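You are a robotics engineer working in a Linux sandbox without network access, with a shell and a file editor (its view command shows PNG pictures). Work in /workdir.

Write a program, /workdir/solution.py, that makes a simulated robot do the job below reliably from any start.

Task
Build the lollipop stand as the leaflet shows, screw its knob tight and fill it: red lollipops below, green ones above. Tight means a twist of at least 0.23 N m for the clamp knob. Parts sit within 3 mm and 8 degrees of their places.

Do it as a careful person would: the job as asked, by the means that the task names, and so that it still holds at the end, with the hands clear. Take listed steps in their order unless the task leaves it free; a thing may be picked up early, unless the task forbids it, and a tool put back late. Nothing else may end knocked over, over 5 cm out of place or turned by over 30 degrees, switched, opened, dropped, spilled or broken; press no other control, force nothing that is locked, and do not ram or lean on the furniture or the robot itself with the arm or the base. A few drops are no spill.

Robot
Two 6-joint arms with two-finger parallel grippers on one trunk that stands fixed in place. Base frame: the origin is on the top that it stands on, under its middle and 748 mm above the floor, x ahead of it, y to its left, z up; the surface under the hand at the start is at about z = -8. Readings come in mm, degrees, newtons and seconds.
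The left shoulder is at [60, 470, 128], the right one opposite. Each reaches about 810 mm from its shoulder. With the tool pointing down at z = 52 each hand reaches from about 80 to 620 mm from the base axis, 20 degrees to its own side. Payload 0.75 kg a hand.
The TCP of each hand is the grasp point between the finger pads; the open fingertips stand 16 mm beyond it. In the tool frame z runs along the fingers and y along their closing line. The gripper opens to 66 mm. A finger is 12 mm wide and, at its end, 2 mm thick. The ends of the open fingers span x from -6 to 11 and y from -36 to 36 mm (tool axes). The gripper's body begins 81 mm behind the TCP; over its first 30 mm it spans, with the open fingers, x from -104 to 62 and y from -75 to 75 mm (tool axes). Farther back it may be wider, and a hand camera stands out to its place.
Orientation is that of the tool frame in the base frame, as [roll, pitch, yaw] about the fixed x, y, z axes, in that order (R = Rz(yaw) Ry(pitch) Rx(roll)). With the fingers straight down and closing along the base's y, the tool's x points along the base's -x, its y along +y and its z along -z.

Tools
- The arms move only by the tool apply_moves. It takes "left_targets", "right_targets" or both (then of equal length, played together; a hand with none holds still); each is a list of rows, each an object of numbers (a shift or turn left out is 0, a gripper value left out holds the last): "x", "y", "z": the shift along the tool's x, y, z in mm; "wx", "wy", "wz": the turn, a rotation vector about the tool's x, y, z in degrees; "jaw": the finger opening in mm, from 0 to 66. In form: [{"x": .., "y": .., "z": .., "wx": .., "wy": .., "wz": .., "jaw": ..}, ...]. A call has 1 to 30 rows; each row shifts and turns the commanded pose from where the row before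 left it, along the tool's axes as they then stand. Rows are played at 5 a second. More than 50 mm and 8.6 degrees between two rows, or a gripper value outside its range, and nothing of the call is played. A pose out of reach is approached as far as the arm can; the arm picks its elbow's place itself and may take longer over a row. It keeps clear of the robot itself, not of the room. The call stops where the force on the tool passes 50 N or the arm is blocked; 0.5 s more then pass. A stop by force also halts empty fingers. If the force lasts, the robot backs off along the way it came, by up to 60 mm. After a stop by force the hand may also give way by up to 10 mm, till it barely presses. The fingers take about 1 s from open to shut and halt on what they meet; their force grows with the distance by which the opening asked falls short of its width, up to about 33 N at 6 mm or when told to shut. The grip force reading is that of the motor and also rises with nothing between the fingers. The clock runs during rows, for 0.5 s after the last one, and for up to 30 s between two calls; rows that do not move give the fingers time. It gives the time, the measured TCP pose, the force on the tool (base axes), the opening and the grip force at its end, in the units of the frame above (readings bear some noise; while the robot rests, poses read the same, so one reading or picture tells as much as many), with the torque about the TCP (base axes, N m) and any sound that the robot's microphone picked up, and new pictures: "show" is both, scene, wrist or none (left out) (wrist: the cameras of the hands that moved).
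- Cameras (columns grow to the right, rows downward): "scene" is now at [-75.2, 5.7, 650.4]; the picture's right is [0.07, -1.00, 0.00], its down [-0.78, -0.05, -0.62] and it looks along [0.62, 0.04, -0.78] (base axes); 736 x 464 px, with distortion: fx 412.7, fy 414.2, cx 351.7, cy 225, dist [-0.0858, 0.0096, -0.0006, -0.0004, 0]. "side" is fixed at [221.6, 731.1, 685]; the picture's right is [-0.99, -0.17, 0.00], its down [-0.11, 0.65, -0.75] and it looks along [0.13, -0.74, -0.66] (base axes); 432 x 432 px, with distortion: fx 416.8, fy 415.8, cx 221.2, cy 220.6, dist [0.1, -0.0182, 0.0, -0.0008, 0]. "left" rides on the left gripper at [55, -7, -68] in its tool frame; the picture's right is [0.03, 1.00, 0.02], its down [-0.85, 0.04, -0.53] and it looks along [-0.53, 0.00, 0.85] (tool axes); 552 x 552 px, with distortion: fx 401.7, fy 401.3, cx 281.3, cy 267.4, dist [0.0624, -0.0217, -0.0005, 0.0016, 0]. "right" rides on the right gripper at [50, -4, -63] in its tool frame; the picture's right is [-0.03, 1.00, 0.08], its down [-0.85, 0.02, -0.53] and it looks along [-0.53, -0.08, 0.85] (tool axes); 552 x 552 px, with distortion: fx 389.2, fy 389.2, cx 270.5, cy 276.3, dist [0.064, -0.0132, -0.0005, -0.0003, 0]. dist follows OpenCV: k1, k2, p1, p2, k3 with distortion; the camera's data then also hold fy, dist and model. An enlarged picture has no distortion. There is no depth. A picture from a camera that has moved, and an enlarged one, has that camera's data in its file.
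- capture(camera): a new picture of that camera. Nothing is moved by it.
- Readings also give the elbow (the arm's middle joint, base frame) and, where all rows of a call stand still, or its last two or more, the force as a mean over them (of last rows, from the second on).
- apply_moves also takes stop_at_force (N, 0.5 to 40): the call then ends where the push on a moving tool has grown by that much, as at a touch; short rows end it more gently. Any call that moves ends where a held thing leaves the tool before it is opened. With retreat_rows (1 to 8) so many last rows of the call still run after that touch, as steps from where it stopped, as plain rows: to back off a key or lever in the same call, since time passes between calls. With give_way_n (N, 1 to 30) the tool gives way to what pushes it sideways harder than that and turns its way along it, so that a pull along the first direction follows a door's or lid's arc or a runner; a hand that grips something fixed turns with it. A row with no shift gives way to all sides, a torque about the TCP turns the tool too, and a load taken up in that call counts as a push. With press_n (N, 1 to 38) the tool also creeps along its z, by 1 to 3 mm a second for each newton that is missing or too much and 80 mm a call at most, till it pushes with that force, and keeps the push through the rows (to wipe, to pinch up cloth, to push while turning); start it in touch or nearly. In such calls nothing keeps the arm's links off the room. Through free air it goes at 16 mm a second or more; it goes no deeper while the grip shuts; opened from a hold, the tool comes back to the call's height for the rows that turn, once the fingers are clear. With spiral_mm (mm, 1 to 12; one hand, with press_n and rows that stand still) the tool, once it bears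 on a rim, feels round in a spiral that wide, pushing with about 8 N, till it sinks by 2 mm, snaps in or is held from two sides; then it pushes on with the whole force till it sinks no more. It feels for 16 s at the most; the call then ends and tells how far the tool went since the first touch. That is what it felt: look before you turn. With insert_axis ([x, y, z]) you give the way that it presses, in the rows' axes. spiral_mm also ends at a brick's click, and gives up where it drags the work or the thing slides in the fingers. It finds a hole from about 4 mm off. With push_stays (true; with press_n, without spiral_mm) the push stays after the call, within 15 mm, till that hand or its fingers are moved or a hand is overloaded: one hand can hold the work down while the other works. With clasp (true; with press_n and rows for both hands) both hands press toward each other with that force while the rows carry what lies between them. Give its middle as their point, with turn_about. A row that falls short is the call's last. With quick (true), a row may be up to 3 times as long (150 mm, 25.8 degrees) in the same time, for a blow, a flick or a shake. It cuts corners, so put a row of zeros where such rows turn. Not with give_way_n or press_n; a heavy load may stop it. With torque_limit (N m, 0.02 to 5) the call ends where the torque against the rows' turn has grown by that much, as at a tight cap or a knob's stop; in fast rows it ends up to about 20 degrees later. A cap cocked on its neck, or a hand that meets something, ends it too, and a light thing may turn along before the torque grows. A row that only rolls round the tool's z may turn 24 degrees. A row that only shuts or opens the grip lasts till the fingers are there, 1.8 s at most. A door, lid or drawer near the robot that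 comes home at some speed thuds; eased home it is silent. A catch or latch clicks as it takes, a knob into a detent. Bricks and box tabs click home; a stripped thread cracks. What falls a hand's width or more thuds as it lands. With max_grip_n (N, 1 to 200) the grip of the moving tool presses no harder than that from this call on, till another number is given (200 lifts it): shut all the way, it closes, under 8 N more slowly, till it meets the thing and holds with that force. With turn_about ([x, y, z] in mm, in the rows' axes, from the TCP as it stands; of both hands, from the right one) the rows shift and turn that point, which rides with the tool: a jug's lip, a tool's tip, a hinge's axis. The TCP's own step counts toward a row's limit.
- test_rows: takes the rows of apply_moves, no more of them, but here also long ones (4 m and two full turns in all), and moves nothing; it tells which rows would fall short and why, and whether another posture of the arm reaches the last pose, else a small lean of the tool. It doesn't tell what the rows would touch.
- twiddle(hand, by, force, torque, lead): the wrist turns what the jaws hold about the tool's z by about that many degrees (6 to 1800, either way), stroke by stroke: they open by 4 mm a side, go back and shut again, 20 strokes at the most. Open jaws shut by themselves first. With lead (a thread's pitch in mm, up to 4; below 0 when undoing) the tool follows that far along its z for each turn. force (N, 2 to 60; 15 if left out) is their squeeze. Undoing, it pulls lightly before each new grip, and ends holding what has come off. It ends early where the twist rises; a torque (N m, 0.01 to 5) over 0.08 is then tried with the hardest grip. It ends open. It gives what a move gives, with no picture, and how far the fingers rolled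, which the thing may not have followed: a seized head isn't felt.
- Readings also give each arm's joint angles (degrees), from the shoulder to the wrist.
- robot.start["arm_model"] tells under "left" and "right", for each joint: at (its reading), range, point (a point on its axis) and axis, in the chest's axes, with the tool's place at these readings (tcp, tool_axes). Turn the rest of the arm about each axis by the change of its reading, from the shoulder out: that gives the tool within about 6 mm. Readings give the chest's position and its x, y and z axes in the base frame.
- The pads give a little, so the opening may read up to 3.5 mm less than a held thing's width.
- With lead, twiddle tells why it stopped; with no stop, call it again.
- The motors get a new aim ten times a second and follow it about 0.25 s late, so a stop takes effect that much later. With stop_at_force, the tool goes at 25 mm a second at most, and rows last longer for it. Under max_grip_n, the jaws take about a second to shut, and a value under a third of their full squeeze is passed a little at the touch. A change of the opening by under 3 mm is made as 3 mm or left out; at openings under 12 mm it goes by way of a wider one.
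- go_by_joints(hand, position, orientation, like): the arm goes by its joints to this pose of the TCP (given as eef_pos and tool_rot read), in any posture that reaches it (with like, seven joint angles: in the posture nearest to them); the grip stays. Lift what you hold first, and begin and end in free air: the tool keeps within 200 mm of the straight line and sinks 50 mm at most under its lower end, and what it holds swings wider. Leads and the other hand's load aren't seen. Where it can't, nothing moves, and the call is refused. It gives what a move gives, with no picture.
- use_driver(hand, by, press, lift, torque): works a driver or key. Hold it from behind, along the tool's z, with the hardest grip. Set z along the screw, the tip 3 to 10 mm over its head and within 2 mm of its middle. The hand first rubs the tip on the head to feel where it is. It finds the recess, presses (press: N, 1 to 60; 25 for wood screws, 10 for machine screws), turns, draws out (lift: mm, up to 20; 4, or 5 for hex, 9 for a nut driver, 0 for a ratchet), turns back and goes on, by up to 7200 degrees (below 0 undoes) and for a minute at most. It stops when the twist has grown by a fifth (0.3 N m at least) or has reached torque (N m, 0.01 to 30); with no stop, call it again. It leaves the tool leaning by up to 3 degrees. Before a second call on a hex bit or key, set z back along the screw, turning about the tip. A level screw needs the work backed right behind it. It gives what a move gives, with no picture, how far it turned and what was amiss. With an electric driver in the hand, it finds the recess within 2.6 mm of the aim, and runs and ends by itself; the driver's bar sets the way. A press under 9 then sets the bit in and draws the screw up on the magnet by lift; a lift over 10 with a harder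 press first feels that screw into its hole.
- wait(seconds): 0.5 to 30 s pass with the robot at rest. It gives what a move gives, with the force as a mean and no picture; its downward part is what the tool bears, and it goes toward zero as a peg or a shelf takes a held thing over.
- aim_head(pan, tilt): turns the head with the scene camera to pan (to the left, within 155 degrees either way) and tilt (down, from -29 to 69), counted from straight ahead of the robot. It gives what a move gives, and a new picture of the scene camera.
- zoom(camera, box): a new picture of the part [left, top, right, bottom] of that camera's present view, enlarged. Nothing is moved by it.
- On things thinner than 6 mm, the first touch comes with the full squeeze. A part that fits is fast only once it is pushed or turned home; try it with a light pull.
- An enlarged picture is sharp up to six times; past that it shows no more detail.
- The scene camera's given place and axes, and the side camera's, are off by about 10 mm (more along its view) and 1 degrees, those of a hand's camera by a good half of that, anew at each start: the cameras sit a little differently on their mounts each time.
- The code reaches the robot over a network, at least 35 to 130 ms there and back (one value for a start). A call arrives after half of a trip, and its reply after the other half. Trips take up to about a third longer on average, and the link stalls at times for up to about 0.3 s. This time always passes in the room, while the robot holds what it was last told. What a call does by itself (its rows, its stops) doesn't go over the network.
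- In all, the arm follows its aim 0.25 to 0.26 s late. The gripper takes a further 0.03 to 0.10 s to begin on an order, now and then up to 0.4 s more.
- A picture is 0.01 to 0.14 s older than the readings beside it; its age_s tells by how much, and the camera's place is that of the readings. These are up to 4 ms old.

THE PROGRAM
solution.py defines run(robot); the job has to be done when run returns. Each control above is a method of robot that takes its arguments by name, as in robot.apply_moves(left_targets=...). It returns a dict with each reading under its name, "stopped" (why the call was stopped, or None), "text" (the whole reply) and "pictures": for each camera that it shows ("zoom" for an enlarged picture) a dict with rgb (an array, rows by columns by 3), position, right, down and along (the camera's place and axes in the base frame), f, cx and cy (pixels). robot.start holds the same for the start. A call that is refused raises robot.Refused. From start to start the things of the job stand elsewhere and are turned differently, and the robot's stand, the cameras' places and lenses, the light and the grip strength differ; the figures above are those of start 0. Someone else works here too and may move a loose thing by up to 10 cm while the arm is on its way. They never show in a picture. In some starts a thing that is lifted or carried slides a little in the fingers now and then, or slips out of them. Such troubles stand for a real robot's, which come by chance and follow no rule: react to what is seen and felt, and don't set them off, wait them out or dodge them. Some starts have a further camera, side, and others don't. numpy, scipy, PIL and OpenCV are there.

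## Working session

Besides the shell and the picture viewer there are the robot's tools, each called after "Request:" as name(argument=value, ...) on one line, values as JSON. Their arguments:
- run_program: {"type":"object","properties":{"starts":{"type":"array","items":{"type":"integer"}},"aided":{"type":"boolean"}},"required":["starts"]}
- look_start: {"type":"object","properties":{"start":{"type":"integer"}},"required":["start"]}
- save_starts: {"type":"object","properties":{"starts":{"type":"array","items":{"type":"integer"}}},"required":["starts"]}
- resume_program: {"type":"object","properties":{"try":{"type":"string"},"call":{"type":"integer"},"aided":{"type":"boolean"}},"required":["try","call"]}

Start 0 reads:
t: 0.0
left_eef_pos: [294.6, 195.3, 283.8]
left_tool_rot: [179.3, -0.6, 179.8]
left_force: [-0.6, -0.7, -1.4]
left_ft_torque: [0.01, -0.04, 0.0]
left_grip_width: 66.1
left_finger_force: 0.1
left_joint angles: [49.5, 2.1, 0.0, 76.8, 0.0, 102.1, 49.3]
left_elbow: [106.1, 417.0, 426.0]
right_eef_pos: [288.3, -17.6, 230.3]
right_tool_rot: [-179.1, -0.5, -179.8]
right_force: [0.6, -0.5, 0.3]
right_ft_torque: [0.05, -0.03, 0.01]
right_grip_width: 66.1
right_finger_force: 0.0
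right_joint angles: [63.2, 36.4, 0.0, 34.9, 0.1, 109.7, 63.0]
right_elbow: [161.9, -268.2, 334.0]
chest position: [0.0, 0.2, 127.9]
chest axes: [[1.0, 0.0002, 0.0], [-0.0002, 1.0, 0.0], [0.0, 0.0, 1.0]]
head pan, tilt: [3.8, 51.5]
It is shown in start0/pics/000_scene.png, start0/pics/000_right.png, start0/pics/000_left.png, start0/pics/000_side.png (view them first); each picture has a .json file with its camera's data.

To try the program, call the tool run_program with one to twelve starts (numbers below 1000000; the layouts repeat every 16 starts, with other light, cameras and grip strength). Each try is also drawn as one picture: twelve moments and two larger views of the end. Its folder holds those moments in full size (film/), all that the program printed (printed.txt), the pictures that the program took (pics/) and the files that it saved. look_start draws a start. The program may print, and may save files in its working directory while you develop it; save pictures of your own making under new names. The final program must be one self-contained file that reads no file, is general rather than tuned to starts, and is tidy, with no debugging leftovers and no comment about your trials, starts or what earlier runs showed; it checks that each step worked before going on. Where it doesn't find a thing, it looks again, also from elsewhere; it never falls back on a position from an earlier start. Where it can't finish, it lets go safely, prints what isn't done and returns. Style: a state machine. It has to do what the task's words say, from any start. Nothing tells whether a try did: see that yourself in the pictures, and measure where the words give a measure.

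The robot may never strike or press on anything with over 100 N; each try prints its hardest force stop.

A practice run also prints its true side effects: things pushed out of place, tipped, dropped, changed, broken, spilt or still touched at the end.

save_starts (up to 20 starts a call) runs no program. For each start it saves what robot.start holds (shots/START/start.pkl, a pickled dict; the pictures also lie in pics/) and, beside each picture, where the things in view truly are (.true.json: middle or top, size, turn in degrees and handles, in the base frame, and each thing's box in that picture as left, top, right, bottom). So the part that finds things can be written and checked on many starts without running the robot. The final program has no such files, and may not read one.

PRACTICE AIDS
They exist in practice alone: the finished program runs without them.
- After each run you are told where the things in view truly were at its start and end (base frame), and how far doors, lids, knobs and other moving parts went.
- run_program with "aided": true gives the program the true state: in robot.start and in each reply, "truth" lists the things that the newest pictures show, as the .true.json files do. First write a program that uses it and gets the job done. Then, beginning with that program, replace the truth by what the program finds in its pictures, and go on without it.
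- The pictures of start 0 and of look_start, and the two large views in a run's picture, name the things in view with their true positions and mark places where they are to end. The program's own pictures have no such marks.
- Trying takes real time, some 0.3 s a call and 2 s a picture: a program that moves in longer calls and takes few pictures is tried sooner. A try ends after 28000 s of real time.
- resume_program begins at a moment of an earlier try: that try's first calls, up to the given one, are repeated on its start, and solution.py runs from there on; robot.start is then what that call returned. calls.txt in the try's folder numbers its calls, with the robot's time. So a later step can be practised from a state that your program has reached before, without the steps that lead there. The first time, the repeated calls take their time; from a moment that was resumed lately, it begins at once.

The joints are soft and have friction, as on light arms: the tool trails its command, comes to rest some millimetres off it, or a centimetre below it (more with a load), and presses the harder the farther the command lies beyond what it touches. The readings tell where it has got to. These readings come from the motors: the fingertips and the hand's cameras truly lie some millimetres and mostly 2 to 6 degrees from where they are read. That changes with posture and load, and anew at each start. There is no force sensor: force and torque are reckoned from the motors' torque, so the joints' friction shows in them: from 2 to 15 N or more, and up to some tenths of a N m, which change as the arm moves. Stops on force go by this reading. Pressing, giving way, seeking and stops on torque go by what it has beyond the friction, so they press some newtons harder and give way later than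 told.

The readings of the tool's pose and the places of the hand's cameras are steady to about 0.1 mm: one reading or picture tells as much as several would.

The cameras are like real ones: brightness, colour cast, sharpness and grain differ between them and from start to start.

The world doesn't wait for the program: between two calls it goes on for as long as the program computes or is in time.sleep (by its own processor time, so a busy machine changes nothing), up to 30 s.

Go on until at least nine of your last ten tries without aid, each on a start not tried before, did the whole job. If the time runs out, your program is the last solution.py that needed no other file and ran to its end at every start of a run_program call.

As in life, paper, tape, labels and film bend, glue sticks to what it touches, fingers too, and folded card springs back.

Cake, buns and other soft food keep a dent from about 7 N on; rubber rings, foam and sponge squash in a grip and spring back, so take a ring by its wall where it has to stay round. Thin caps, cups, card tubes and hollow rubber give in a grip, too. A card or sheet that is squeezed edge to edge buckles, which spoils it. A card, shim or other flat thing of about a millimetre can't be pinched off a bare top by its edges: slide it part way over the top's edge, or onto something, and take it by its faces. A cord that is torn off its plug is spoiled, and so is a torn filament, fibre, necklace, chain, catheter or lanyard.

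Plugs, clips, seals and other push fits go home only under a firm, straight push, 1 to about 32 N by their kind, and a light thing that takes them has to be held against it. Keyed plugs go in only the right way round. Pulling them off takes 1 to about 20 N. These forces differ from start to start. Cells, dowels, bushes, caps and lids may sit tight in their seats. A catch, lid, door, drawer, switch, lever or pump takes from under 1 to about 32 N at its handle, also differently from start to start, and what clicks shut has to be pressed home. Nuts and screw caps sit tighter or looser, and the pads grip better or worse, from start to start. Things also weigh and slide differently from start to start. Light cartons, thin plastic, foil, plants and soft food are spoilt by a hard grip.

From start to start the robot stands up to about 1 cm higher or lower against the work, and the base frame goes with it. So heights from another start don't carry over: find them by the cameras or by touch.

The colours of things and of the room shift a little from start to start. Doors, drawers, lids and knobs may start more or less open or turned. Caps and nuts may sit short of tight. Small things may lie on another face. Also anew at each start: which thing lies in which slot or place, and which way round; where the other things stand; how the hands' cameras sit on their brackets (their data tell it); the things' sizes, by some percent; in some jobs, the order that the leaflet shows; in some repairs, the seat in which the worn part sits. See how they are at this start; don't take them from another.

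```bash
cd /workdir; ls -laR . | head -60; cat start0/pics/*.json; nproc; free -g
```

```text
.:
total 16
drwxr-xr-x  4 agent agent 4096 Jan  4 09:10 .
drwxr-xr-x 22 root  root  4096 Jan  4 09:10 ..
drwxr-xr-x  2 agent agent 4096 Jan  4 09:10 pics
drwxr-xr-x  3 agent agent 4096 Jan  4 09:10 start0

./pics:
total 8
drwxr-xr-x 2 agent agent 4096 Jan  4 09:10 .
drwxr-xr-x 4 agent agent 4096 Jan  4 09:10 ..

./start0:
total 12
drwxr-xr-x 3 agent agent 4096 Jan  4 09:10 .
drwxr-xr-x 4 agent agent 4096 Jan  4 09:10 ..
drwxr-xr-x 2 agent agent 4096 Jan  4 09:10 pics

./start0/pics:
total 1560
drwxr-xr-x 2 agent agent   4096 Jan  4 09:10 .
drwxr-xr-x 3 agent agent   4096 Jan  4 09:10 ..
-rw-r--r-- 1 agent agent    272 Jan  1  1970 000_left.json
-rw-r--r-- 1 agent agent 354630 Jan  1  1970 000_left.png
-rw-r--r-- 1 agent agent    271 Jan  1  1970 000_right.json
-rw-r--r-- 1 agent agent 440134 Jan  1  1970 000_right.png
-rw-r--r-- 1 agent agent    273 Jan  1  1970 000_scene.json
-rw-r--r-- 1 agent agent 519653 Jan  1  1970 000_scene.png
-rw-r--r-- 1 agent agent    269 Jan  1  1970 000_side.json
-rw-r--r-- 1 agent agent 251338 Jan  1  1970 000_side.png
{"position": [238.5, 188.3, 353.0], "right": [-0.029, 0.9995, -0.0085], "down": [0.8518, 0.0291, 0.523], "along": [0.523, 0.0079, -0.8523], "f": 401.7, "cx": 281.3, "cy": 267.4, "fy": 401.3, "dist": [0.0624, -0.0217, -0.0005, 0.0016, 0], "model": "radial", "age_s": 0.024}{"position": [238.3, -22.4, 293.7], "right": [0.0281, 0.9949, -0.0977], "down": [0.8537, 0.027, 0.52], "along": [0.5201, -0.098, -0.8485], "f": 389.2, "cx": 270.5, "cy": 276.3, "fy": 389.2, "dist": [0.064, -0.0132, -0.0005, -0.0003, 0], "model": "radial", "age_s": 0.034}{"position": [-75.2, 5.7, 650.4], "right": [0.0673, -0.9977, 0.0], "down": [-0.7803, -0.0526, -0.6232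], "along": [0.6217, 0.0419, -0.7821], "f": 412.7, "cx": 351.7, "cy": 225.0, "fy": 414.2, "dist": [-0.0858, 0.0096, -0.0006, -0.0004, 0], "model": "radial", "age_s": 0.021}{"position": [221.6, 731.1, 685.0], "right": [-0.9853, -0.1709, 0.0], "down": [-0.1122, 0.6469, -0.7543], "along": [0.1289, -0.7432, -0.6566], "f": 416.8, "cx": 221.2, "cy": 220.6, "fy": 415.8, "dist": [0.1, -0.0182, 0.0, -0.0008, 0], "model": "radial", "age_s": 0.031}2
               total        used        free      shared  buff/cache   available
Mem:               3           0           3           0           0           3
Swap:              0           0           0
```

View /workdir/start0/pics/000_scene.png

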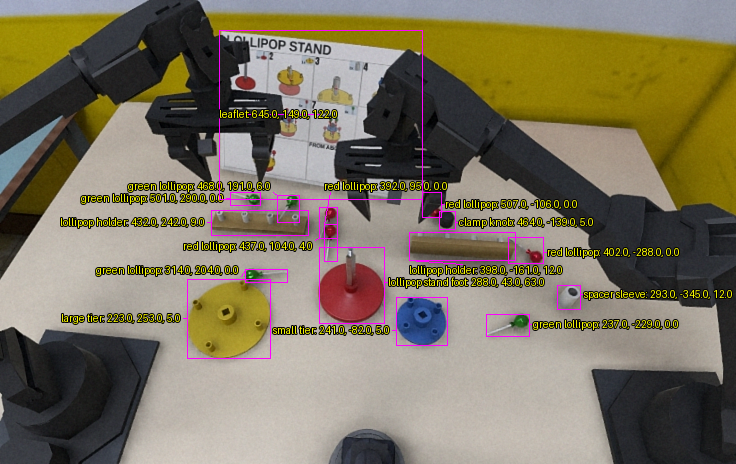

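View /workdir/start0/pics/000_right.png

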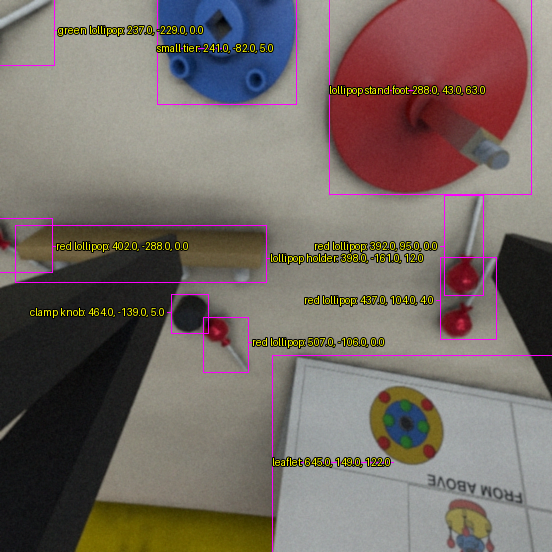

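View /workdir/start0/pics/000_left.png

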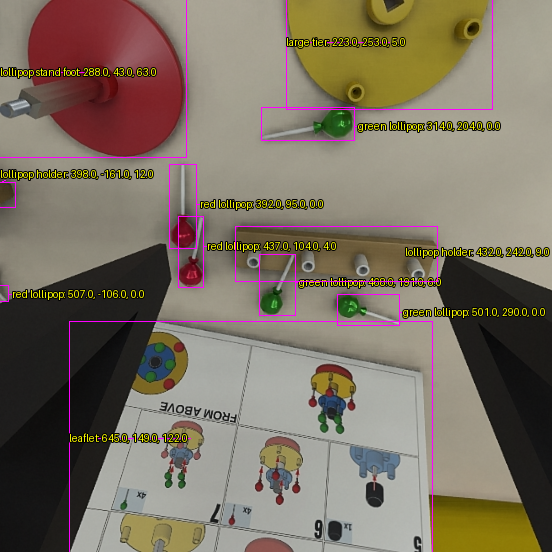

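View /workdir/start0/pics/000_side.png

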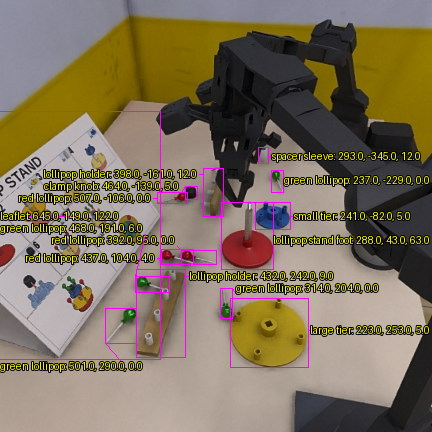

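Request:
save_starts(starts=[0,1,2,3,4,5,6,7,8,9,10,11,12,13,14,15])

```text
shots/0: start.pkl, pics/000_scene.true.json, pics/000_right.true.json, pics/000_left.true.json, pics/000_side.true.json
shots/1: start.pkl, pics/000_scene.true.json, pics/000_right.true.json, pics/000_left.true.json, pics/000_side.true.json
shots/2: start.pkl, pics/000_scene.true.json, pics/000_right.true.json, pics/000_left.true.json, pics/000_side.true.json
shots/3: start.pkl, pics/000_scene.true.json, pics/000_right.true.json, pics/000_left.true.json, pics/000_side.true.json
shots/4: start.pkl, pics/000_scene.true.json, pics/000_right.true.json, pics/000_left.true.json, pics/000_side.true.json
shots/5: start.pkl, pics/000_scene.true.json, pics/000_right.true.json, pics/000_left.true.json, pics/000_side.true.json
shots/6: start.pkl, pics/000_scene.true.json, pics/000_right.true.json, pics/000_left.true.json, pics/000_side.true.json
shots/7: start.pkl, pics/000_scene.true.json, pics/000_right.true.json, pics/000_left.true.json, pics/000_side.true.json
shots/8: start.pkl, pics/000_scene.true.json, pics/000_right.true.json, pics/000_left.true.json, pics/000_side.true.json
shots/9: start.pkl, pics/000_scene.true.json, pics/000_right.true.json, pics/000_left.true.json, pics/000_side.true.json
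start 10: the simulator could not run this start; take another
shots/11: start.pkl, pics/000_scene.true.json, pics/000_right.true.json, pics/000_left.true.json, pics/000_side.true.json
shots/12: start.pkl, pics/000_scene.true.json, pics/000_right.true.json, pics/000_left.true.json, pics/000_side.true.json
shots/13: start.pkl, pics/000_scene.true.json, pics/000_right.true.json, pics/000_left.true.json, pics/000_side.true.json
shots/14: start.pkl, pics/000_scene.true.json, pics/000_right.true.json, pics/000_left.true.json, pics/000_side.true.json
shots/15: start.pkl, pics/000_scene.true.json, pics/000_right.true.json, pics/000_left.true.json, pics/000_side.true.json
```

Request:
look_start(start=1)

```text
t: 0.0
left_eef_pos: [393.3, 452.5, 287.4]
left_tool_rot: [179.9, -0.8, -179.9]
left_force: [-0.6, 0.2, 0.0]
left_ft_torque: [0.0, 0.0, 0.01]
left_grip_width: 66.1
left_finger_force: 0.1
left_joint angles: [3.1, -3.3, 0.0, 82.5, -0.1, 101.7, 3.1]
left_elbow: [101.9, 468.0, 431.1]
right_eef_pos: [394.8, -469.4, 202.7]
right_tool_rot: [-180.0, -0.9, 179.9]
right_force: [0.2, -0.1, 0.9]
right_ft_torque: [0.01, -0.01, 0.02]
right_grip_width: 66.1
right_finger_force: 0.1
right_joint angles: [0.1, -3.8, 0.0, 99.4, 0.0, 85.4, 0.1]
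right_elbow: [99.1, -470.1, 431.1]
chest position: [0.1, 0.1, 127.9]
chest axes: [[1.0, 0.0, 0.0], [0.0, 1.0, 0.0], [0.0, 0.0, 1.0]]
head pan, tilt: [-5.5, 64.5]
pictures: runs/002_start1/pics/000_scene.png, runs/002_start1/pics/000_right.png, runs/002_start1/pics/000_left.png, runs/002_start1/pics/000_side.png
```

```bash
cd /workdir; ls -R shots/0 runs; cat shots/0/pics/000_scene.true.json; python3 -c "
import pickle,pprint
d=pickle.load(open('shots/0/start.pkl','rb'))
for k,v in d.items():
    if k=='pictures':
        for c,p in v.items(): print(c,{a:(b if a!='rgb' else b.shape) for a,b in p.items()})
    else: print(k, v)
"; python3 -V; pip list 2>/dev/null
```

```text
runs:
002_start1

runs/002_start1:
pics

runs/002_start1/pics:
000_left.json
000_left.png
000_right.json
000_right.png
000_scene.json
000_scene.png
000_side.json
000_side.png

shots/0:
pics
start.pkl

shots/0/pics:
000_left.json
000_left.png
000_left.true.json
000_right.json
000_right.png
000_right.true.json
000_scene.json
000_scene.png
000_scene.true.json
000_side.json
000_side.png
000_side.true.json
{"time_s": 0.0, "things": [{"name": "large tier", "centre": [223.0, 253.0, 5.0], "size": [144.0, 144.0, 26.0], "yaw": -149.0, "tilt": 0, "foot_top_z": [-8.0, 18.0], "box": [187, 279, 270, 358]}, {"name": "small tier", "centre": [241.0, -82.0, 5.0], "size": [87.0, 87.0, 26.0], "yaw": 125.0, "tilt": 0, "foot_top_z": [-8.0, 18.0], "box": [396, 297, 447, 345]}, {"name": "spacer sleeve", "centre": [293.0, -345.0, 12.0], "size": [26.0, 25.0, 39.0], "yaw": 152.0, "tilt": 0, "foot_top_z": [-8.0, 31.0], "box": [557, 285, 580, 309]}, {"name": "red lollipop", "centre": [437.0, 104.0, 4.0], "size": [24.0, 23.0, 79.0], "yaw": -102.0, "tilt": 90, "foot_top_z": [-13.0, 20.0], "box": [319, 207, 337, 238]}, {"name": "green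 lollipop", "centre": [501.0, 290.0, 0.0], "size": [24.0, 23.0, 79.0], "yaw": -17.0, "tilt": 81, "foot_top_z": [-22.0, 22.0], "box": [230, 192, 260, 205]}, {"name": "green lollipop", "centre": [314.0, 204.0, 0.0], "size": [24.0, 23.0, 79.0], "yaw": 10.0, "tilt": 81, "foot_top_z": [-22.0, 22.0], "box": [245, 269, 287, 282]}, {"name": "red lollipop", "centre": [392.0, 95.0, 0.0], "size": [24.0, 23.0, 79.0], "yaw": -98.0, "tilt": 81, "foot_top_z": [-22.0, 22.0], "box": [324, 224, 337, 261]}, {"name": "green lollipop", "centre": [237.0, -229.0, 0.0], "size": [24.0, 23.0, 79.0], "yaw": 176.0, "tilt": 81, "foot_top_z": [-21.0, 21.0], "box": [486, 314, 529, 336]}, {"name": "red lollipop", "centre": [507.0, -106.0, 0.0], "size": [24.0, 23.0, 79.0], "yaw": 104.0, "tilt": 81, "foot_top_z": [-22.0, 22.0], "box": [422, 192, 441, 217]}, {"name": "green lollipop", "centre": [468.0, 191.0, 6.0], "size": [24.0, 23.0, 79.0], "yaw": -94.0, "tilt": 94, "foot_top_z": [-12.0, 23.0], "box": [277, 195, 299, 222]}, {"name": "red lollipop", "centre": [402.0, -288.0, 0.0], "size": [24.0, 23.0, 79.0], "yaw": 124.0, "tilt": 81, "foot_top_z": [-22.0, 22.0], "box": [508, 237, 543, 263]}, {"name": "clamp knob", "centre": [464.0, -139.0, 5.0], "size": [30.0, 30.0, 26.0], "yaw": -52.0, "tilt": 0, "foot_top_z": [-8.0, 18.0], "box": [439, 211, 455, 229]}, {"name": "lollipop stand foot", "centre": [288.0, 43.0, 63.0], "size": [118.0, 118.0, 142.0], "yaw": -122.0, "tilt": 0, "foot_top_z": [-8.0, 134.0], "box": [319, 247, 384, 323]}, {"name": "lollipop holder", "centre": [398.0, -161.0, 12.0], "size": [194.0, 41.0, 34.0], "yaw": -91.0, "tilt": 90, "foot_top_z": [-8.0, 33.0], "box": [409, 232, 515, 260]}, {"name": "lollipop holder", "centre": [432.0, 242.0, 9.0], "size": [194.0, 41.0, 34.0], "yaw": -91.0, "tilt":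 0, "foot_top_z": [-8.0, 26.0], "box": [211, 210, 308, 235]}, {"name": "leaflet", "centre": [645.0, 149.0, 122.0], "size": [412.0, 189.0, 260.0], "yaw": -99.0, "tilt": 0, "foot_top_z": [-8.0, 252.0], "box": [219, 30, 422, 199]}]}stopped None
text t: 0.0
left_eef_pos: [294.6, 195.3, 283.8]
left_tool_rot: [179.3, -0.6, 179.8]
left_force: [-0.6, -0.7, -1.4]
left_ft_torque: [0.01, -0.04, 0.0]
left_grip_width: 66.1
left_finger_force: 0.1
left_joint angles: [49.5, 2.1, 0.0, 76.8, 0.0, 102.1, 49.3]
left_elbow: [106.1, 417.0, 426.0]
right_eef_pos: [288.3, -17.6, 230.3]
right_tool_rot: [-179.1, -0.5, -179.8]
right_force: [0.6, -0.5, 0.3]
right_ft_torque: [0.05, -0.03, 0.01]
right_grip_width: 66.1
right_finger_force: 0.0
right_joint angles: [63.2, 36.4, 0.0, 34.9, 0.1, 109.7, 63.0]
right_elbow: [161.9, -268.2, 334.0]
chest position: [0.0, 0.2, 127.9]
chest axes: [[1.0, 0.0002, 0.0], [-0.0002, 1.0, 0.0], [0.0, 0.0, 1.0]]
head pan, tilt: [3.8, 51.5]
t 0.0
left_eef_pos [294.6, 195.3, 283.8]
left_tool_rot [179.3, -0.6, 179.8]
left_force [-0.6, -0.7, -1.4]
left_ft_torque [0.01, -0.04, 0.0]
left_grip_width 66.1
left_finger_force 0.1
left_joint angles [49.5, 2.1, 0.0, 76.8, 0.0, 102.1, 49.3]
left_elbow [106.1, 417.0, 426.0]
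right_eef_pos [288.3, -17.6, 230.3]
right_tool_rot [-179.1, -0.5, -179.8]
right_force [0.6, -0.5, 0.3]
right_ft_torque [0.05, -0.03, 0.01]
right_grip_width 66.1
right_finger_force 0.0
right_joint angles [63.2, 36.4, 0.0, 34.9, 0.1, 109.7, 63.0]
right_elbow [161.9, -268.2, 334.0]
chest position [0.0, 0.2, 127.9]
chest axes [[1.0, 0.0002, 0.0], [-0.0002, 1.0, 0.0], [0.0, 0.0, 1.0]]
head pan, tilt [3.8, 51.5]
scene {'position': array([-75.2,   5.7, 650.4]), 'right': array([ 0.0673, -0.9977,  0.    ]), 'down': array([-0.7803, -0.0526, -0.6232]), 'along': array([ 0.6217,  0.0419, -0.7821]), 'f': 412.7, 'cx': 351.7, 'cy': 225.0, 'fy': 414.2, 'dist': array([-0.0858,  0.0096, -0.0006, -0.0004,  0.    ]), 'model': 'radial', 'age_s': 0.021, 'rgb': (464, 736, 3)}
right {'position': array([238.3, -22.4, 293.7]), 'right': array([ 0.0281,  0.9949, -0.0977]), 'down': array([0.8537, 0.027 , 0.52  ]), 'along': array([ 0.5201, -0.098 , -0.8485]), 'f': 389.2, 'cx': 270.5, 'cy': 276.3, 'fy': 389.2, 'dist': array([ 0.064 , -0.0132, -0.0005, -0.0003,  0.    ]), 'model': 'radial', 'age_s': 0.034, 'rgb': (552, 552, 3)}
left {'position': array([238.5, 188.3, 353. ]), 'right': array([-0.029 ,  0.9995, -0.0085]), 'down': array([0.8518, 0.0291, 0.523 ]), 'along': array([ 0.523 ,  0.0079, -0.8523]), 'f': 401.7, 'cx': 281.3, 'cy': 267.4, 'fy': 401.3, 'dist': array([ 0.0624, -0.0217, -0.0005,  0.0016,  0.    ]), 'model': 'radial', 'age_s': 0.024, 'rgb': (552, 552, 3)}
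side {'position': array([221.6, 731.1, 685. ]), 'right': array([-0.9853, -0.1709,  0.    ]), 'down': array([-0.1122,  0.6469, -0.7543]), 'along': array([ 0.1289, -0.7432, -0.6566]), 'f': 416.8, 'cx': 221.2, 'cy': 220.6, 'fy': 415.8, 'dist': array([ 0.1   , -0.0182,  0.    , -0.0008,  0.    ]), 'model': 'radial', 'age_s': 0.031, 'rgb': (432, 432, 3)}
arm_model {'left': {'at': [49.51, 2.07, 0.0, 76.79, 0.01, 102.1, 49.27], 'range': [[-175.0, 175.0], [-104.0, 70.0], [0.0, 0.0], [2.0, 178.0], [-175.0, 175.0], [-105.0, 126.0], [-175.0, 175.0]], 'point': [[60.0, 470.0, -48.0], [60.0, 470.0, 0.0], [60.0, 470.0, 0.0], [105.7, 416.5, 297.7], [233.1, 267.3, 336.3], [296.8, 192.7, 355.6], [295.7, 194.0, 250.9]], 'axis': [[0.0, 0.0, -1.0], [0.7605, 0.6494, 0.0], [0.0, 0.0, 0.0], [0.7605, 0.6494, 0.0], [-0.6371, 0.7461, -0.1932], [0.7605, 0.6494, -0.0001], [0.011, -0.0127, 0.9999]], 'slides': [False, False, False, False, False, False, False], 'tcp': [294.7, 195.2, 155.9], 'tool_axes': [[-0.9999, 0.0032, 0.0103], [0.0033, 0.9999, 0.0127], [-0.0102, 0.0127, -0.9999]]}, 'right': {'at': [63.22, 36.43, 0.0, 34.88, 0.1, 109.73, 62.97], 'range': [[-175.0, 175.0], [-104.0, 70.0], [0.0, 0.0], [2.0, 178.0], [-175.0, 175.0], [-105.0, 126.0], [-175.0, 175.0]], 'point': [[60.0, -470.0, -48.0], [60.0, -470.0, 0.0], [60.0, -470.0, 0.0], [161.9, -268.2, 206.0], [247.2, -99.1, 270.2], [289.9, -14.5, 302.2], [288.9, -16.1, 197.5]], 'axis': [[0.0, 0.0, 1.0], [-0.8927, 0.4506, 0.0], [0.0, 0.0, 0.0], [-0.8927, 0.4506, 0.0], [0.4268, 0.8456, 0.3205], [-0.893, 0.4501, 0.0016], [-0.0095, -0.0154, -0.9998]], 'slides': [False, False, False, False, False, False, False], 'tcp': [288.1, -17.6, 102.5], 'tool_axes': [[-1.0, -0.0041, 0.0088], [-0.0042, 0.9999, -0.0153], [-0.0087, -0.0154, -0.9998]]}}
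Python 3.13.15
```

View /workdir/runs/002_start1/pics/000_scene.png

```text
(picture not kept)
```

```bash
cd /workdir; mkdir -p dev; cat > dev/ls_truth.py <<'E'
import json,glob,sys
for s in (map(int,sys.argv[1:]) if len(sys.argv)>1 else range(16)):
    things={}
    for f in glob.glob(f'shots/{s}/pics/*.true.json'):
        for t in json.load(open(f))['things']:
            things[(t['name'],tuple(t['centre']))]=t
    print('start',s)
    for k in sorted(things):
        t=things[k]; print('   ',t['name'],t['centre'],t['size'],'yaw',t['yaw'],'tilt',t['tilt'],t['foot_top_z'], {a:b for a,b in t.items() if a not in('name','centre','size','yaw','tilt','foot_top_z','box')} or '')
E
python3 dev/ls_truth.py 1 2 3 4 5 6
python3 -c "
import cv2,numpy as np
for j,ss in enumerate([[0,1,2,3,4,5],[6,7,8,9,11,12],[13,14,15,15,15,15]]):
    im=[cv2.imread(f'shots/{s}/pics/000_scene.png') for s in ss]
    print([i.shape for i in im])
    cv2.imwrite(f'dev/m{j}.png',np.vstack([np.hstack(im[i:i+2]) for i in (0,2,4)]))
"
```

```text
start 1
    clamp knob [292.0, -224.0, 6.0] [30.0, 30.0, 26.0] yaw 35.0 tilt 0 [-7.0, 20.0] 
    green lollipop [149.0, 145.0, 1.0] [25.0, 23.0, 81.0] yaw -21.0 tilt 81 [-22.0, 24.0] 
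    green lollipop [392.0, 245.0, 9.0] [25.0, 23.0, 81.0] yaw -80.0 tilt 69 [-21.0, 39.0] 
    green lollipop [602.0, 149.0, 28.0] [25.0, 23.0, 81.0] yaw 45.0 tilt 142 [-14.0, 70.0] 
    green lollipop [616.0, 427.0, 1.0] [25.0, 23.0, 81.0] yaw -91.0 tilt 81 [-17.0, 19.0] 
    large tier [171.0, 301.0, 6.0] [147.0, 147.0, 26.0] yaw -102.0 tilt 0 [-7.0, 20.0] 
    lollipop holder [375.0, -108.0, 14.0] [198.0, 41.0, 35.0] yaw -92.0 tilt 90 [-7.0, 35.0] 
    lollipop holder [434.0, 288.0, 11.0] [198.0, 41.0, 35.0] yaw -96.0 tilt 0 [-7.0, 28.0] 
    red lollipop [71.0, 129.0, 1.0] [25.0, 23.0, 81.0] yaw 108.0 tilt 81 [-22.0, 24.0] 
    red lollipop [295.0, -94.0, 1.0] [25.0, 23.0, 81.0] yaw 32.0 tilt 81 [-17.0, 19.0] 
    red lollipop [348.0, 68.0, 7.0] [25.0, 23.0, 81.0] yaw -147.0 tilt 94 [-12.0, 27.0] 
    red lollipop [508.0, 4.0, 1.0] [25.0, 23.0, 81.0] yaw -4.0 tilt 81 [-22.0, 24.0] 
    small tier [156.0, -27.0, 6.0] [89.0, 89.0, 26.0] yaw 27.0 tilt 0 [-7.0, 20.0] 
    spacer sleeve [70.0, -274.0, 13.0] [26.0, 25.0, 40.0] yaw -40.0 tilt 0 [-7.0, 33.0] 
start 2
    clamp knob [131.0, -308.0, 12.0] [34.0, 34.0, 29.0] yaw -178.0 tilt 0 [-3.0, 26.0] 
    green lollipop [112.0, -222.0, 6.0] [27.0, 26.0, 90.0] yaw 172.0 tilt 81 [-18.0, 29.0] 
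    green lollipop [178.0, -349.0, 6.0] [27.0, 26.0, 90.0] yaw 160.0 tilt 81 [-20.0, 31.0] 
    green lollipop [342.0, 54.0, 6.0] [27.0, 26.0, 90.0] yaw 47.0 tilt 81 [-18.0, 29.0] 
    green lollipop [363.0, -27.0, 6.0] [27.0, 26.0, 90.0] yaw -28.0 tilt 81 [-14.0, 25.0] 
    large tier [182.0, 131.0, 12.0] [164.0, 164.0, 29.0] yaw 129.0 tilt 0 [-3.0, 26.0] 
    leaflet [627.0, -94.0, 122.0] [396.0, 182.0, 250.0] yaw -76.0 tilt 0 [-3.0, 247.0] 
    lollipop holder [371.0, -335.0, 16.0] [221.0, 46.0, 39.0] yaw -80.0 tilt 0 [-3.0, 36.0] 
    lollipop holder [386.0, 101.0, 20.0] [221.0, 46.0, 39.0] yaw -62.0 tilt 90 [-3.0, 43.0] 
    lollipop stand foot [276.0, -119.0, 78.0] [135.0, 135.0, 162.0] yaw -87.0 tilt 0 [-3.0, 159.0] 
    red lollipop [226.0, -352.0, 28.0] [27.0, 26.0, 90.0] yaw 168.0 tilt 124 [-9.0, 65.0] 
    red lollipop [484.0, -411.0, 6.0] [27.0, 26.0, 90.0] yaw -161.0 tilt 81 [-20.0, 31.0] 
    red lollipop [585.0, 92.0, 7.0] [27.0, 26.0, 90.0] yaw -121.0 tilt 83 [-15.0, 29.0] 
    red lollipop [638.0, 202.0, 6.0] [27.0, 26.0, 90.0] yaw -75.0 tilt 81 [-18.0, 29.0] 
    small tier [255.0, -385.0, 12.0] [99.0, 99.0, 29.0] yaw -47.0 tilt 0 [-3.0, 26.0] 
    spacer sleeve [503.0, -367.0, 19.0] [29.0, 28.0, 44.0] yaw -92.0 tilt 0 [-3.0, 41.0] 
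start 3
    clamp knob [397.0, -91.0, 8.0] [30.0, 30.0, 26.0] yaw -134.0 tilt 0 [-6.0, 21.0] 
    green lollipop [112.0, 61.0, 2.0] [25.0, 23.0, 81.0] yaw 149.0 tilt 81 [-19.0, 24.0] 
    green lollipop [319.0, -315.0, 2.0] [25.0, 23.0, 81.0] yaw -17.0 tilt 81 [-20.0, 25.0] 
    green lollipop [338.0, 161.0, 2.0] [25.0, 23.0, 81.0] yaw 38.0 tilt 81 [-16.0, 20.0] 
    green lollipop [367.0, -308.0, 2.0] [25.0, 23.0, 81.0] yaw -123.0 tilt 81 [-15.0, 20.0] 
    large tier [135.0, 247.0, 8.0] [148.0, 148.0, 26.0] yaw -16.0 tilt 0 [-6.0, 21.0] 
    leaflet [594.0, 57.0, 120.0] [398.0, 182.0, 251.0] yaw -86.0 tilt 0 [-6.0, 245.0] 
    lollipop holder [335.0, -171.0, 12.0] [199.0, 42.0, 35.0] yaw -86.0 tilt 0 [-6.0, 29.0] 
    lollipop holder [361.0, 257.0, 12.0] [199.0, 42.0, 35.0] yaw -69.0 tilt 0 [-6.0, 29.0] 
    lollipop stand foot [237.0, 30.0, 67.0] [121.0, 121.0, 146.0] yaw -42.0 tilt 0 [-6.0, 140.0] 
    red lollipop [201.0, -387.0, 2.0] [25.0, 23.0, 81.0] yaw -12.0 tilt 81 [-20.0, 25.0] 
    red lollipop [331.0, 9.0, 2.0] [25.0, 23.0, 81.0] yaw -91.0 tilt 81 [-19.0, 24.0] 
    red lollipop [409.0, 348.0, 2.0] [25.0, 23.0, 81.0] yaw -150.0 tilt 81 [-20.0, 25.0] 
    red lollipop [424.0, 102.0, 2.0] [25.0, 23.0, 81.0] yaw 109.0 tilt 81 [-19.0, 24.0] 
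    small tier [233.0, -121.0, 8.0] [89.0, 89.0, 26.0] yaw -7.0 tilt 0 [-6.0, 21.0] 
    spacer sleeve [93.0, -101.0, 14.0] [26.0, 25.0, 40.0] yaw 22.0 tilt 0 [-6.0, 34.0] 
start 4
    clamp knob [197.0, -290.0, 11.0] [32.0, 32.0, 28.0] yaw 77.0 tilt 0 [-2.0, 25.0] 
    green lollipop [266.0, -251.0, 6.0] [26.0, 24.0, 85.0] yaw -66.0 tilt 81 [-16.0, 28.0] 
    green lollipop [328.0, 277.0, 6.0] [26.0, 24.0, 85.0] yaw 33.0 tilt 81 [-16.0, 28.0] 
    green lollipop [410.0, -13.0, 6.0] [26.0, 24.0, 85.0] yaw 151.0 tilt 81 [-16.0, 28.0] 
    green lollipop [421.0, 144.0, 10.0] [26.0, 24.0, 85.0] yaw 10.0 tilt 90 [-8.0, 27.0] 
    large tier [117.0, 250.0, 11.0] [154.0, 154.0, 28.0] yaw -70.0 tilt 0 [-2.0, 25.0] 
    leaflet [634.0, -51.0, 140.0] [452.0, 207.0, 286.0] yaw -83.0 tilt 0 [-2.0, 283.0] 
    lollipop holder [375.0, -149.0, 16.0] [208.0, 44.0, 37.0] yaw -92.0 tilt 0 [-2.0, 34.0] 
    lollipop holder [417.0, 262.0, 19.0] [208.0, 44.0, 37.0] yaw -77.0 tilt 90 [-2.0, 41.0] 
    lollipop stand foot [285.0, 59.0, 74.0] [127.0, 127.0, 152.0] yaw -79.0 tilt 0 [-2.0, 150.0] 
    red lollipop [459.0, -7.0, 6.0] [26.0, 24.0, 85.0] yaw -171.0 tilt 81 [-16.0, 28.0] 
    red lollipop [473.0, -42.0, 6.0] [26.0, 24.0, 85.0] yaw 133.0 tilt 81 [-16.0, 28.0] 
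    red lollipop [476.0, 335.0, 6.0] [26.0, 24.0, 85.0] yaw 113.0 tilt 81 [-16.0, 28.0] 
    red lollipop [477.0, 284.0, 6.0] [26.0, 24.0, 85.0] yaw 153.0 tilt 81 [-16.0, 28.0] 
    small tier [213.0, -91.0, 11.0] [93.0, 93.0, 28.0] yaw 152.0 tilt 0 [-2.0, 25.0] 
    spacer sleeve [438.0, -171.0, 18.0] [28.0, 26.0, 42.0] yaw -178.0 tilt 0 [-2.0, 39.0] 
start 5
    clamp knob [166.0, 52.0, 11.0] [31.0, 31.0, 27.0] yaw 18.0 tilt 0 [-3.0, 24.0] 
    green lollipop [4.0, 217.0, 5.0] [25.0, 24.0, 82.0] yaw -94.0 tilt 81 [-13.0, 23.0] 
    green lollipop [410.0, 161.0, 5.0] [25.0, 24.0, 82.0] yaw -86.0 tilt 81 [-18.0, 28.0] 
    green lollipop [420.0, -198.0, 36.0] [25.0, 24.0, 82.0] yaw -166.0 tilt 156 [-8.0, 80.0] 
    green lollipop [504.0, 326.0, 5.0] [25.0, 24.0, 82.0] yaw 25.0 tilt 81 [-16.0, 27.0] 
    large tier [258.0, 462.0, 11.0] [150.0, 150.0, 27.0] yaw 24.0 tilt 0 [-3.0, 24.0] 
    leaflet [656.0, 100.0, 141.0] [454.0, 208.0, 287.0] yaw -95.0 tilt 0 [-3.0, 284.0] 
    lollipop holder [384.0, 353.0, 19.0] [202.0, 42.0, 36.0] yaw -110.0 tilt 90 [-3.0, 40.0] 
    lollipop stand foot [278.0, 159.0, 72.0] [123.0, 123.0, 148.0] yaw -134.0 tilt 0 [-3.0, 146.0] 
    red lollipop [256.0, -85.0, 5.0] [25.0, 24.0, 82.0] yaw 110.0 tilt 81 [-18.0, 28.0] 
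    red lollipop [324.0, 91.0, 9.0] [25.0, 24.0, 82.0] yaw -56.0 tilt 90 [-6.0, 25.0] 
    red lollipop [402.0, 198.0, 5.0] [25.0, 24.0, 82.0] yaw -136.0 tilt 81 [-16.0, 27.0] 
    red lollipop [420.0, 473.0, 9.0] [25.0, 24.0, 82.0] yaw -39.0 tilt 89 [-7.0, 25.0] 
    small tier [463.0, 83.0, 11.0] [91.0, 91.0, 27.0] yaw -93.0 tilt 0 [-3.0, 24.0] 
    spacer sleeve [137.0, -129.0, 18.0] [27.0, 26.0, 40.0] yaw 40.0 tilt 0 [-3.0, 38.0] 
start 6
    clamp knob [371.0, -438.0, 8.0] [30.0, 30.0, 26.0] yaw -94.0 tilt 0 [-5.0, 21.0] 
    green lollipop [193.0, -59.0, 2.0] [24.0, 23.0, 79.0] yaw -47.0 tilt 81 [-15.0, 20.0] 
    green lollipop [408.0, 185.0, 6.0] [24.0, 23.0, 79.0] yaw 12.0 tilt 90 [-5.0, 18.0] 
    green lollipop [447.0, -80.0, 2.0] [24.0, 23.0, 79.0] yaw 24.0 tilt 81 [-20.0, 25.0] 
    green lollipop [552.0, -233.0, 2.0] [24.0, 23.0, 79.0] yaw 127.0 tilt 81 [-15.0, 20.0] 
    large tier [233.0, 160.0, 8.0] [144.0, 144.0, 26.0] yaw 170.0 tilt 0 [-5.0, 21.0] 
    leaflet [689.0, -52.0, 136.0] [446.0, 205.0, 282.0] yaw -87.0 tilt 0 [-5.0, 277.0] 
    lollipop holder [400.0, 97.0, 15.0] [194.0, 41.0, 34.0] yaw -156.0 tilt 90 [-5.0, 35.0] 
    lollipop holder [432.0, -268.0, 12.0] [194.0, 41.0, 34.0] yaw -83.0 tilt 0 [-5.0, 29.0] 
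    lollipop stand foot [329.0, -78.0, 66.0] [118.0, 118.0, 142.0] yaw -128.0 tilt 0 [-5.0, 137.0] 
    red lollipop [162.0, 1.0, 2.0] [24.0, 23.0, 79.0] yaw 58.0 tilt 81 [-15.0, 20.0] 
    red lollipop [226.0, -322.0, 2.0] [24.0, 23.0, 79.0] yaw -100.0 tilt 81 [-15.0, 20.0] 
    red lollipop [467.0, 52.0, 2.0] [24.0, 23.0, 79.0] yaw 25.0 tilt 81 [-20.0, 25.0] 
    red lollipop [510.0, 224.0, 2.0] [24.0, 23.0, 79.0] yaw -35.0 tilt 81 [-20.0, 25.0] 
    small tier [204.0, -205.0, 8.0] [87.0, 87.0, 26.0] yaw 130.0 tilt 0 [-5.0, 21.0] 
    spacer sleeve [359.0, -303.0, 14.0] [26.0, 25.0, 39.0] yaw 18.0 tilt 0 [-5.0, 34.0] 
[(464, 736, 3), (464, 736, 3), (464, 736, 3), (464, 736, 3), (464, 736, 3), (464, 736, 3)]
[(464, 736, 3), (464, 736, 3), (464, 736, 3), (464, 736, 3), (464, 736, 3), (464, 736, 3)]
[(464, 736, 3), (464, 736, 3), (464, 736, 3), (464, 736, 3), (464, 736, 3), (464, 736, 3)]
```

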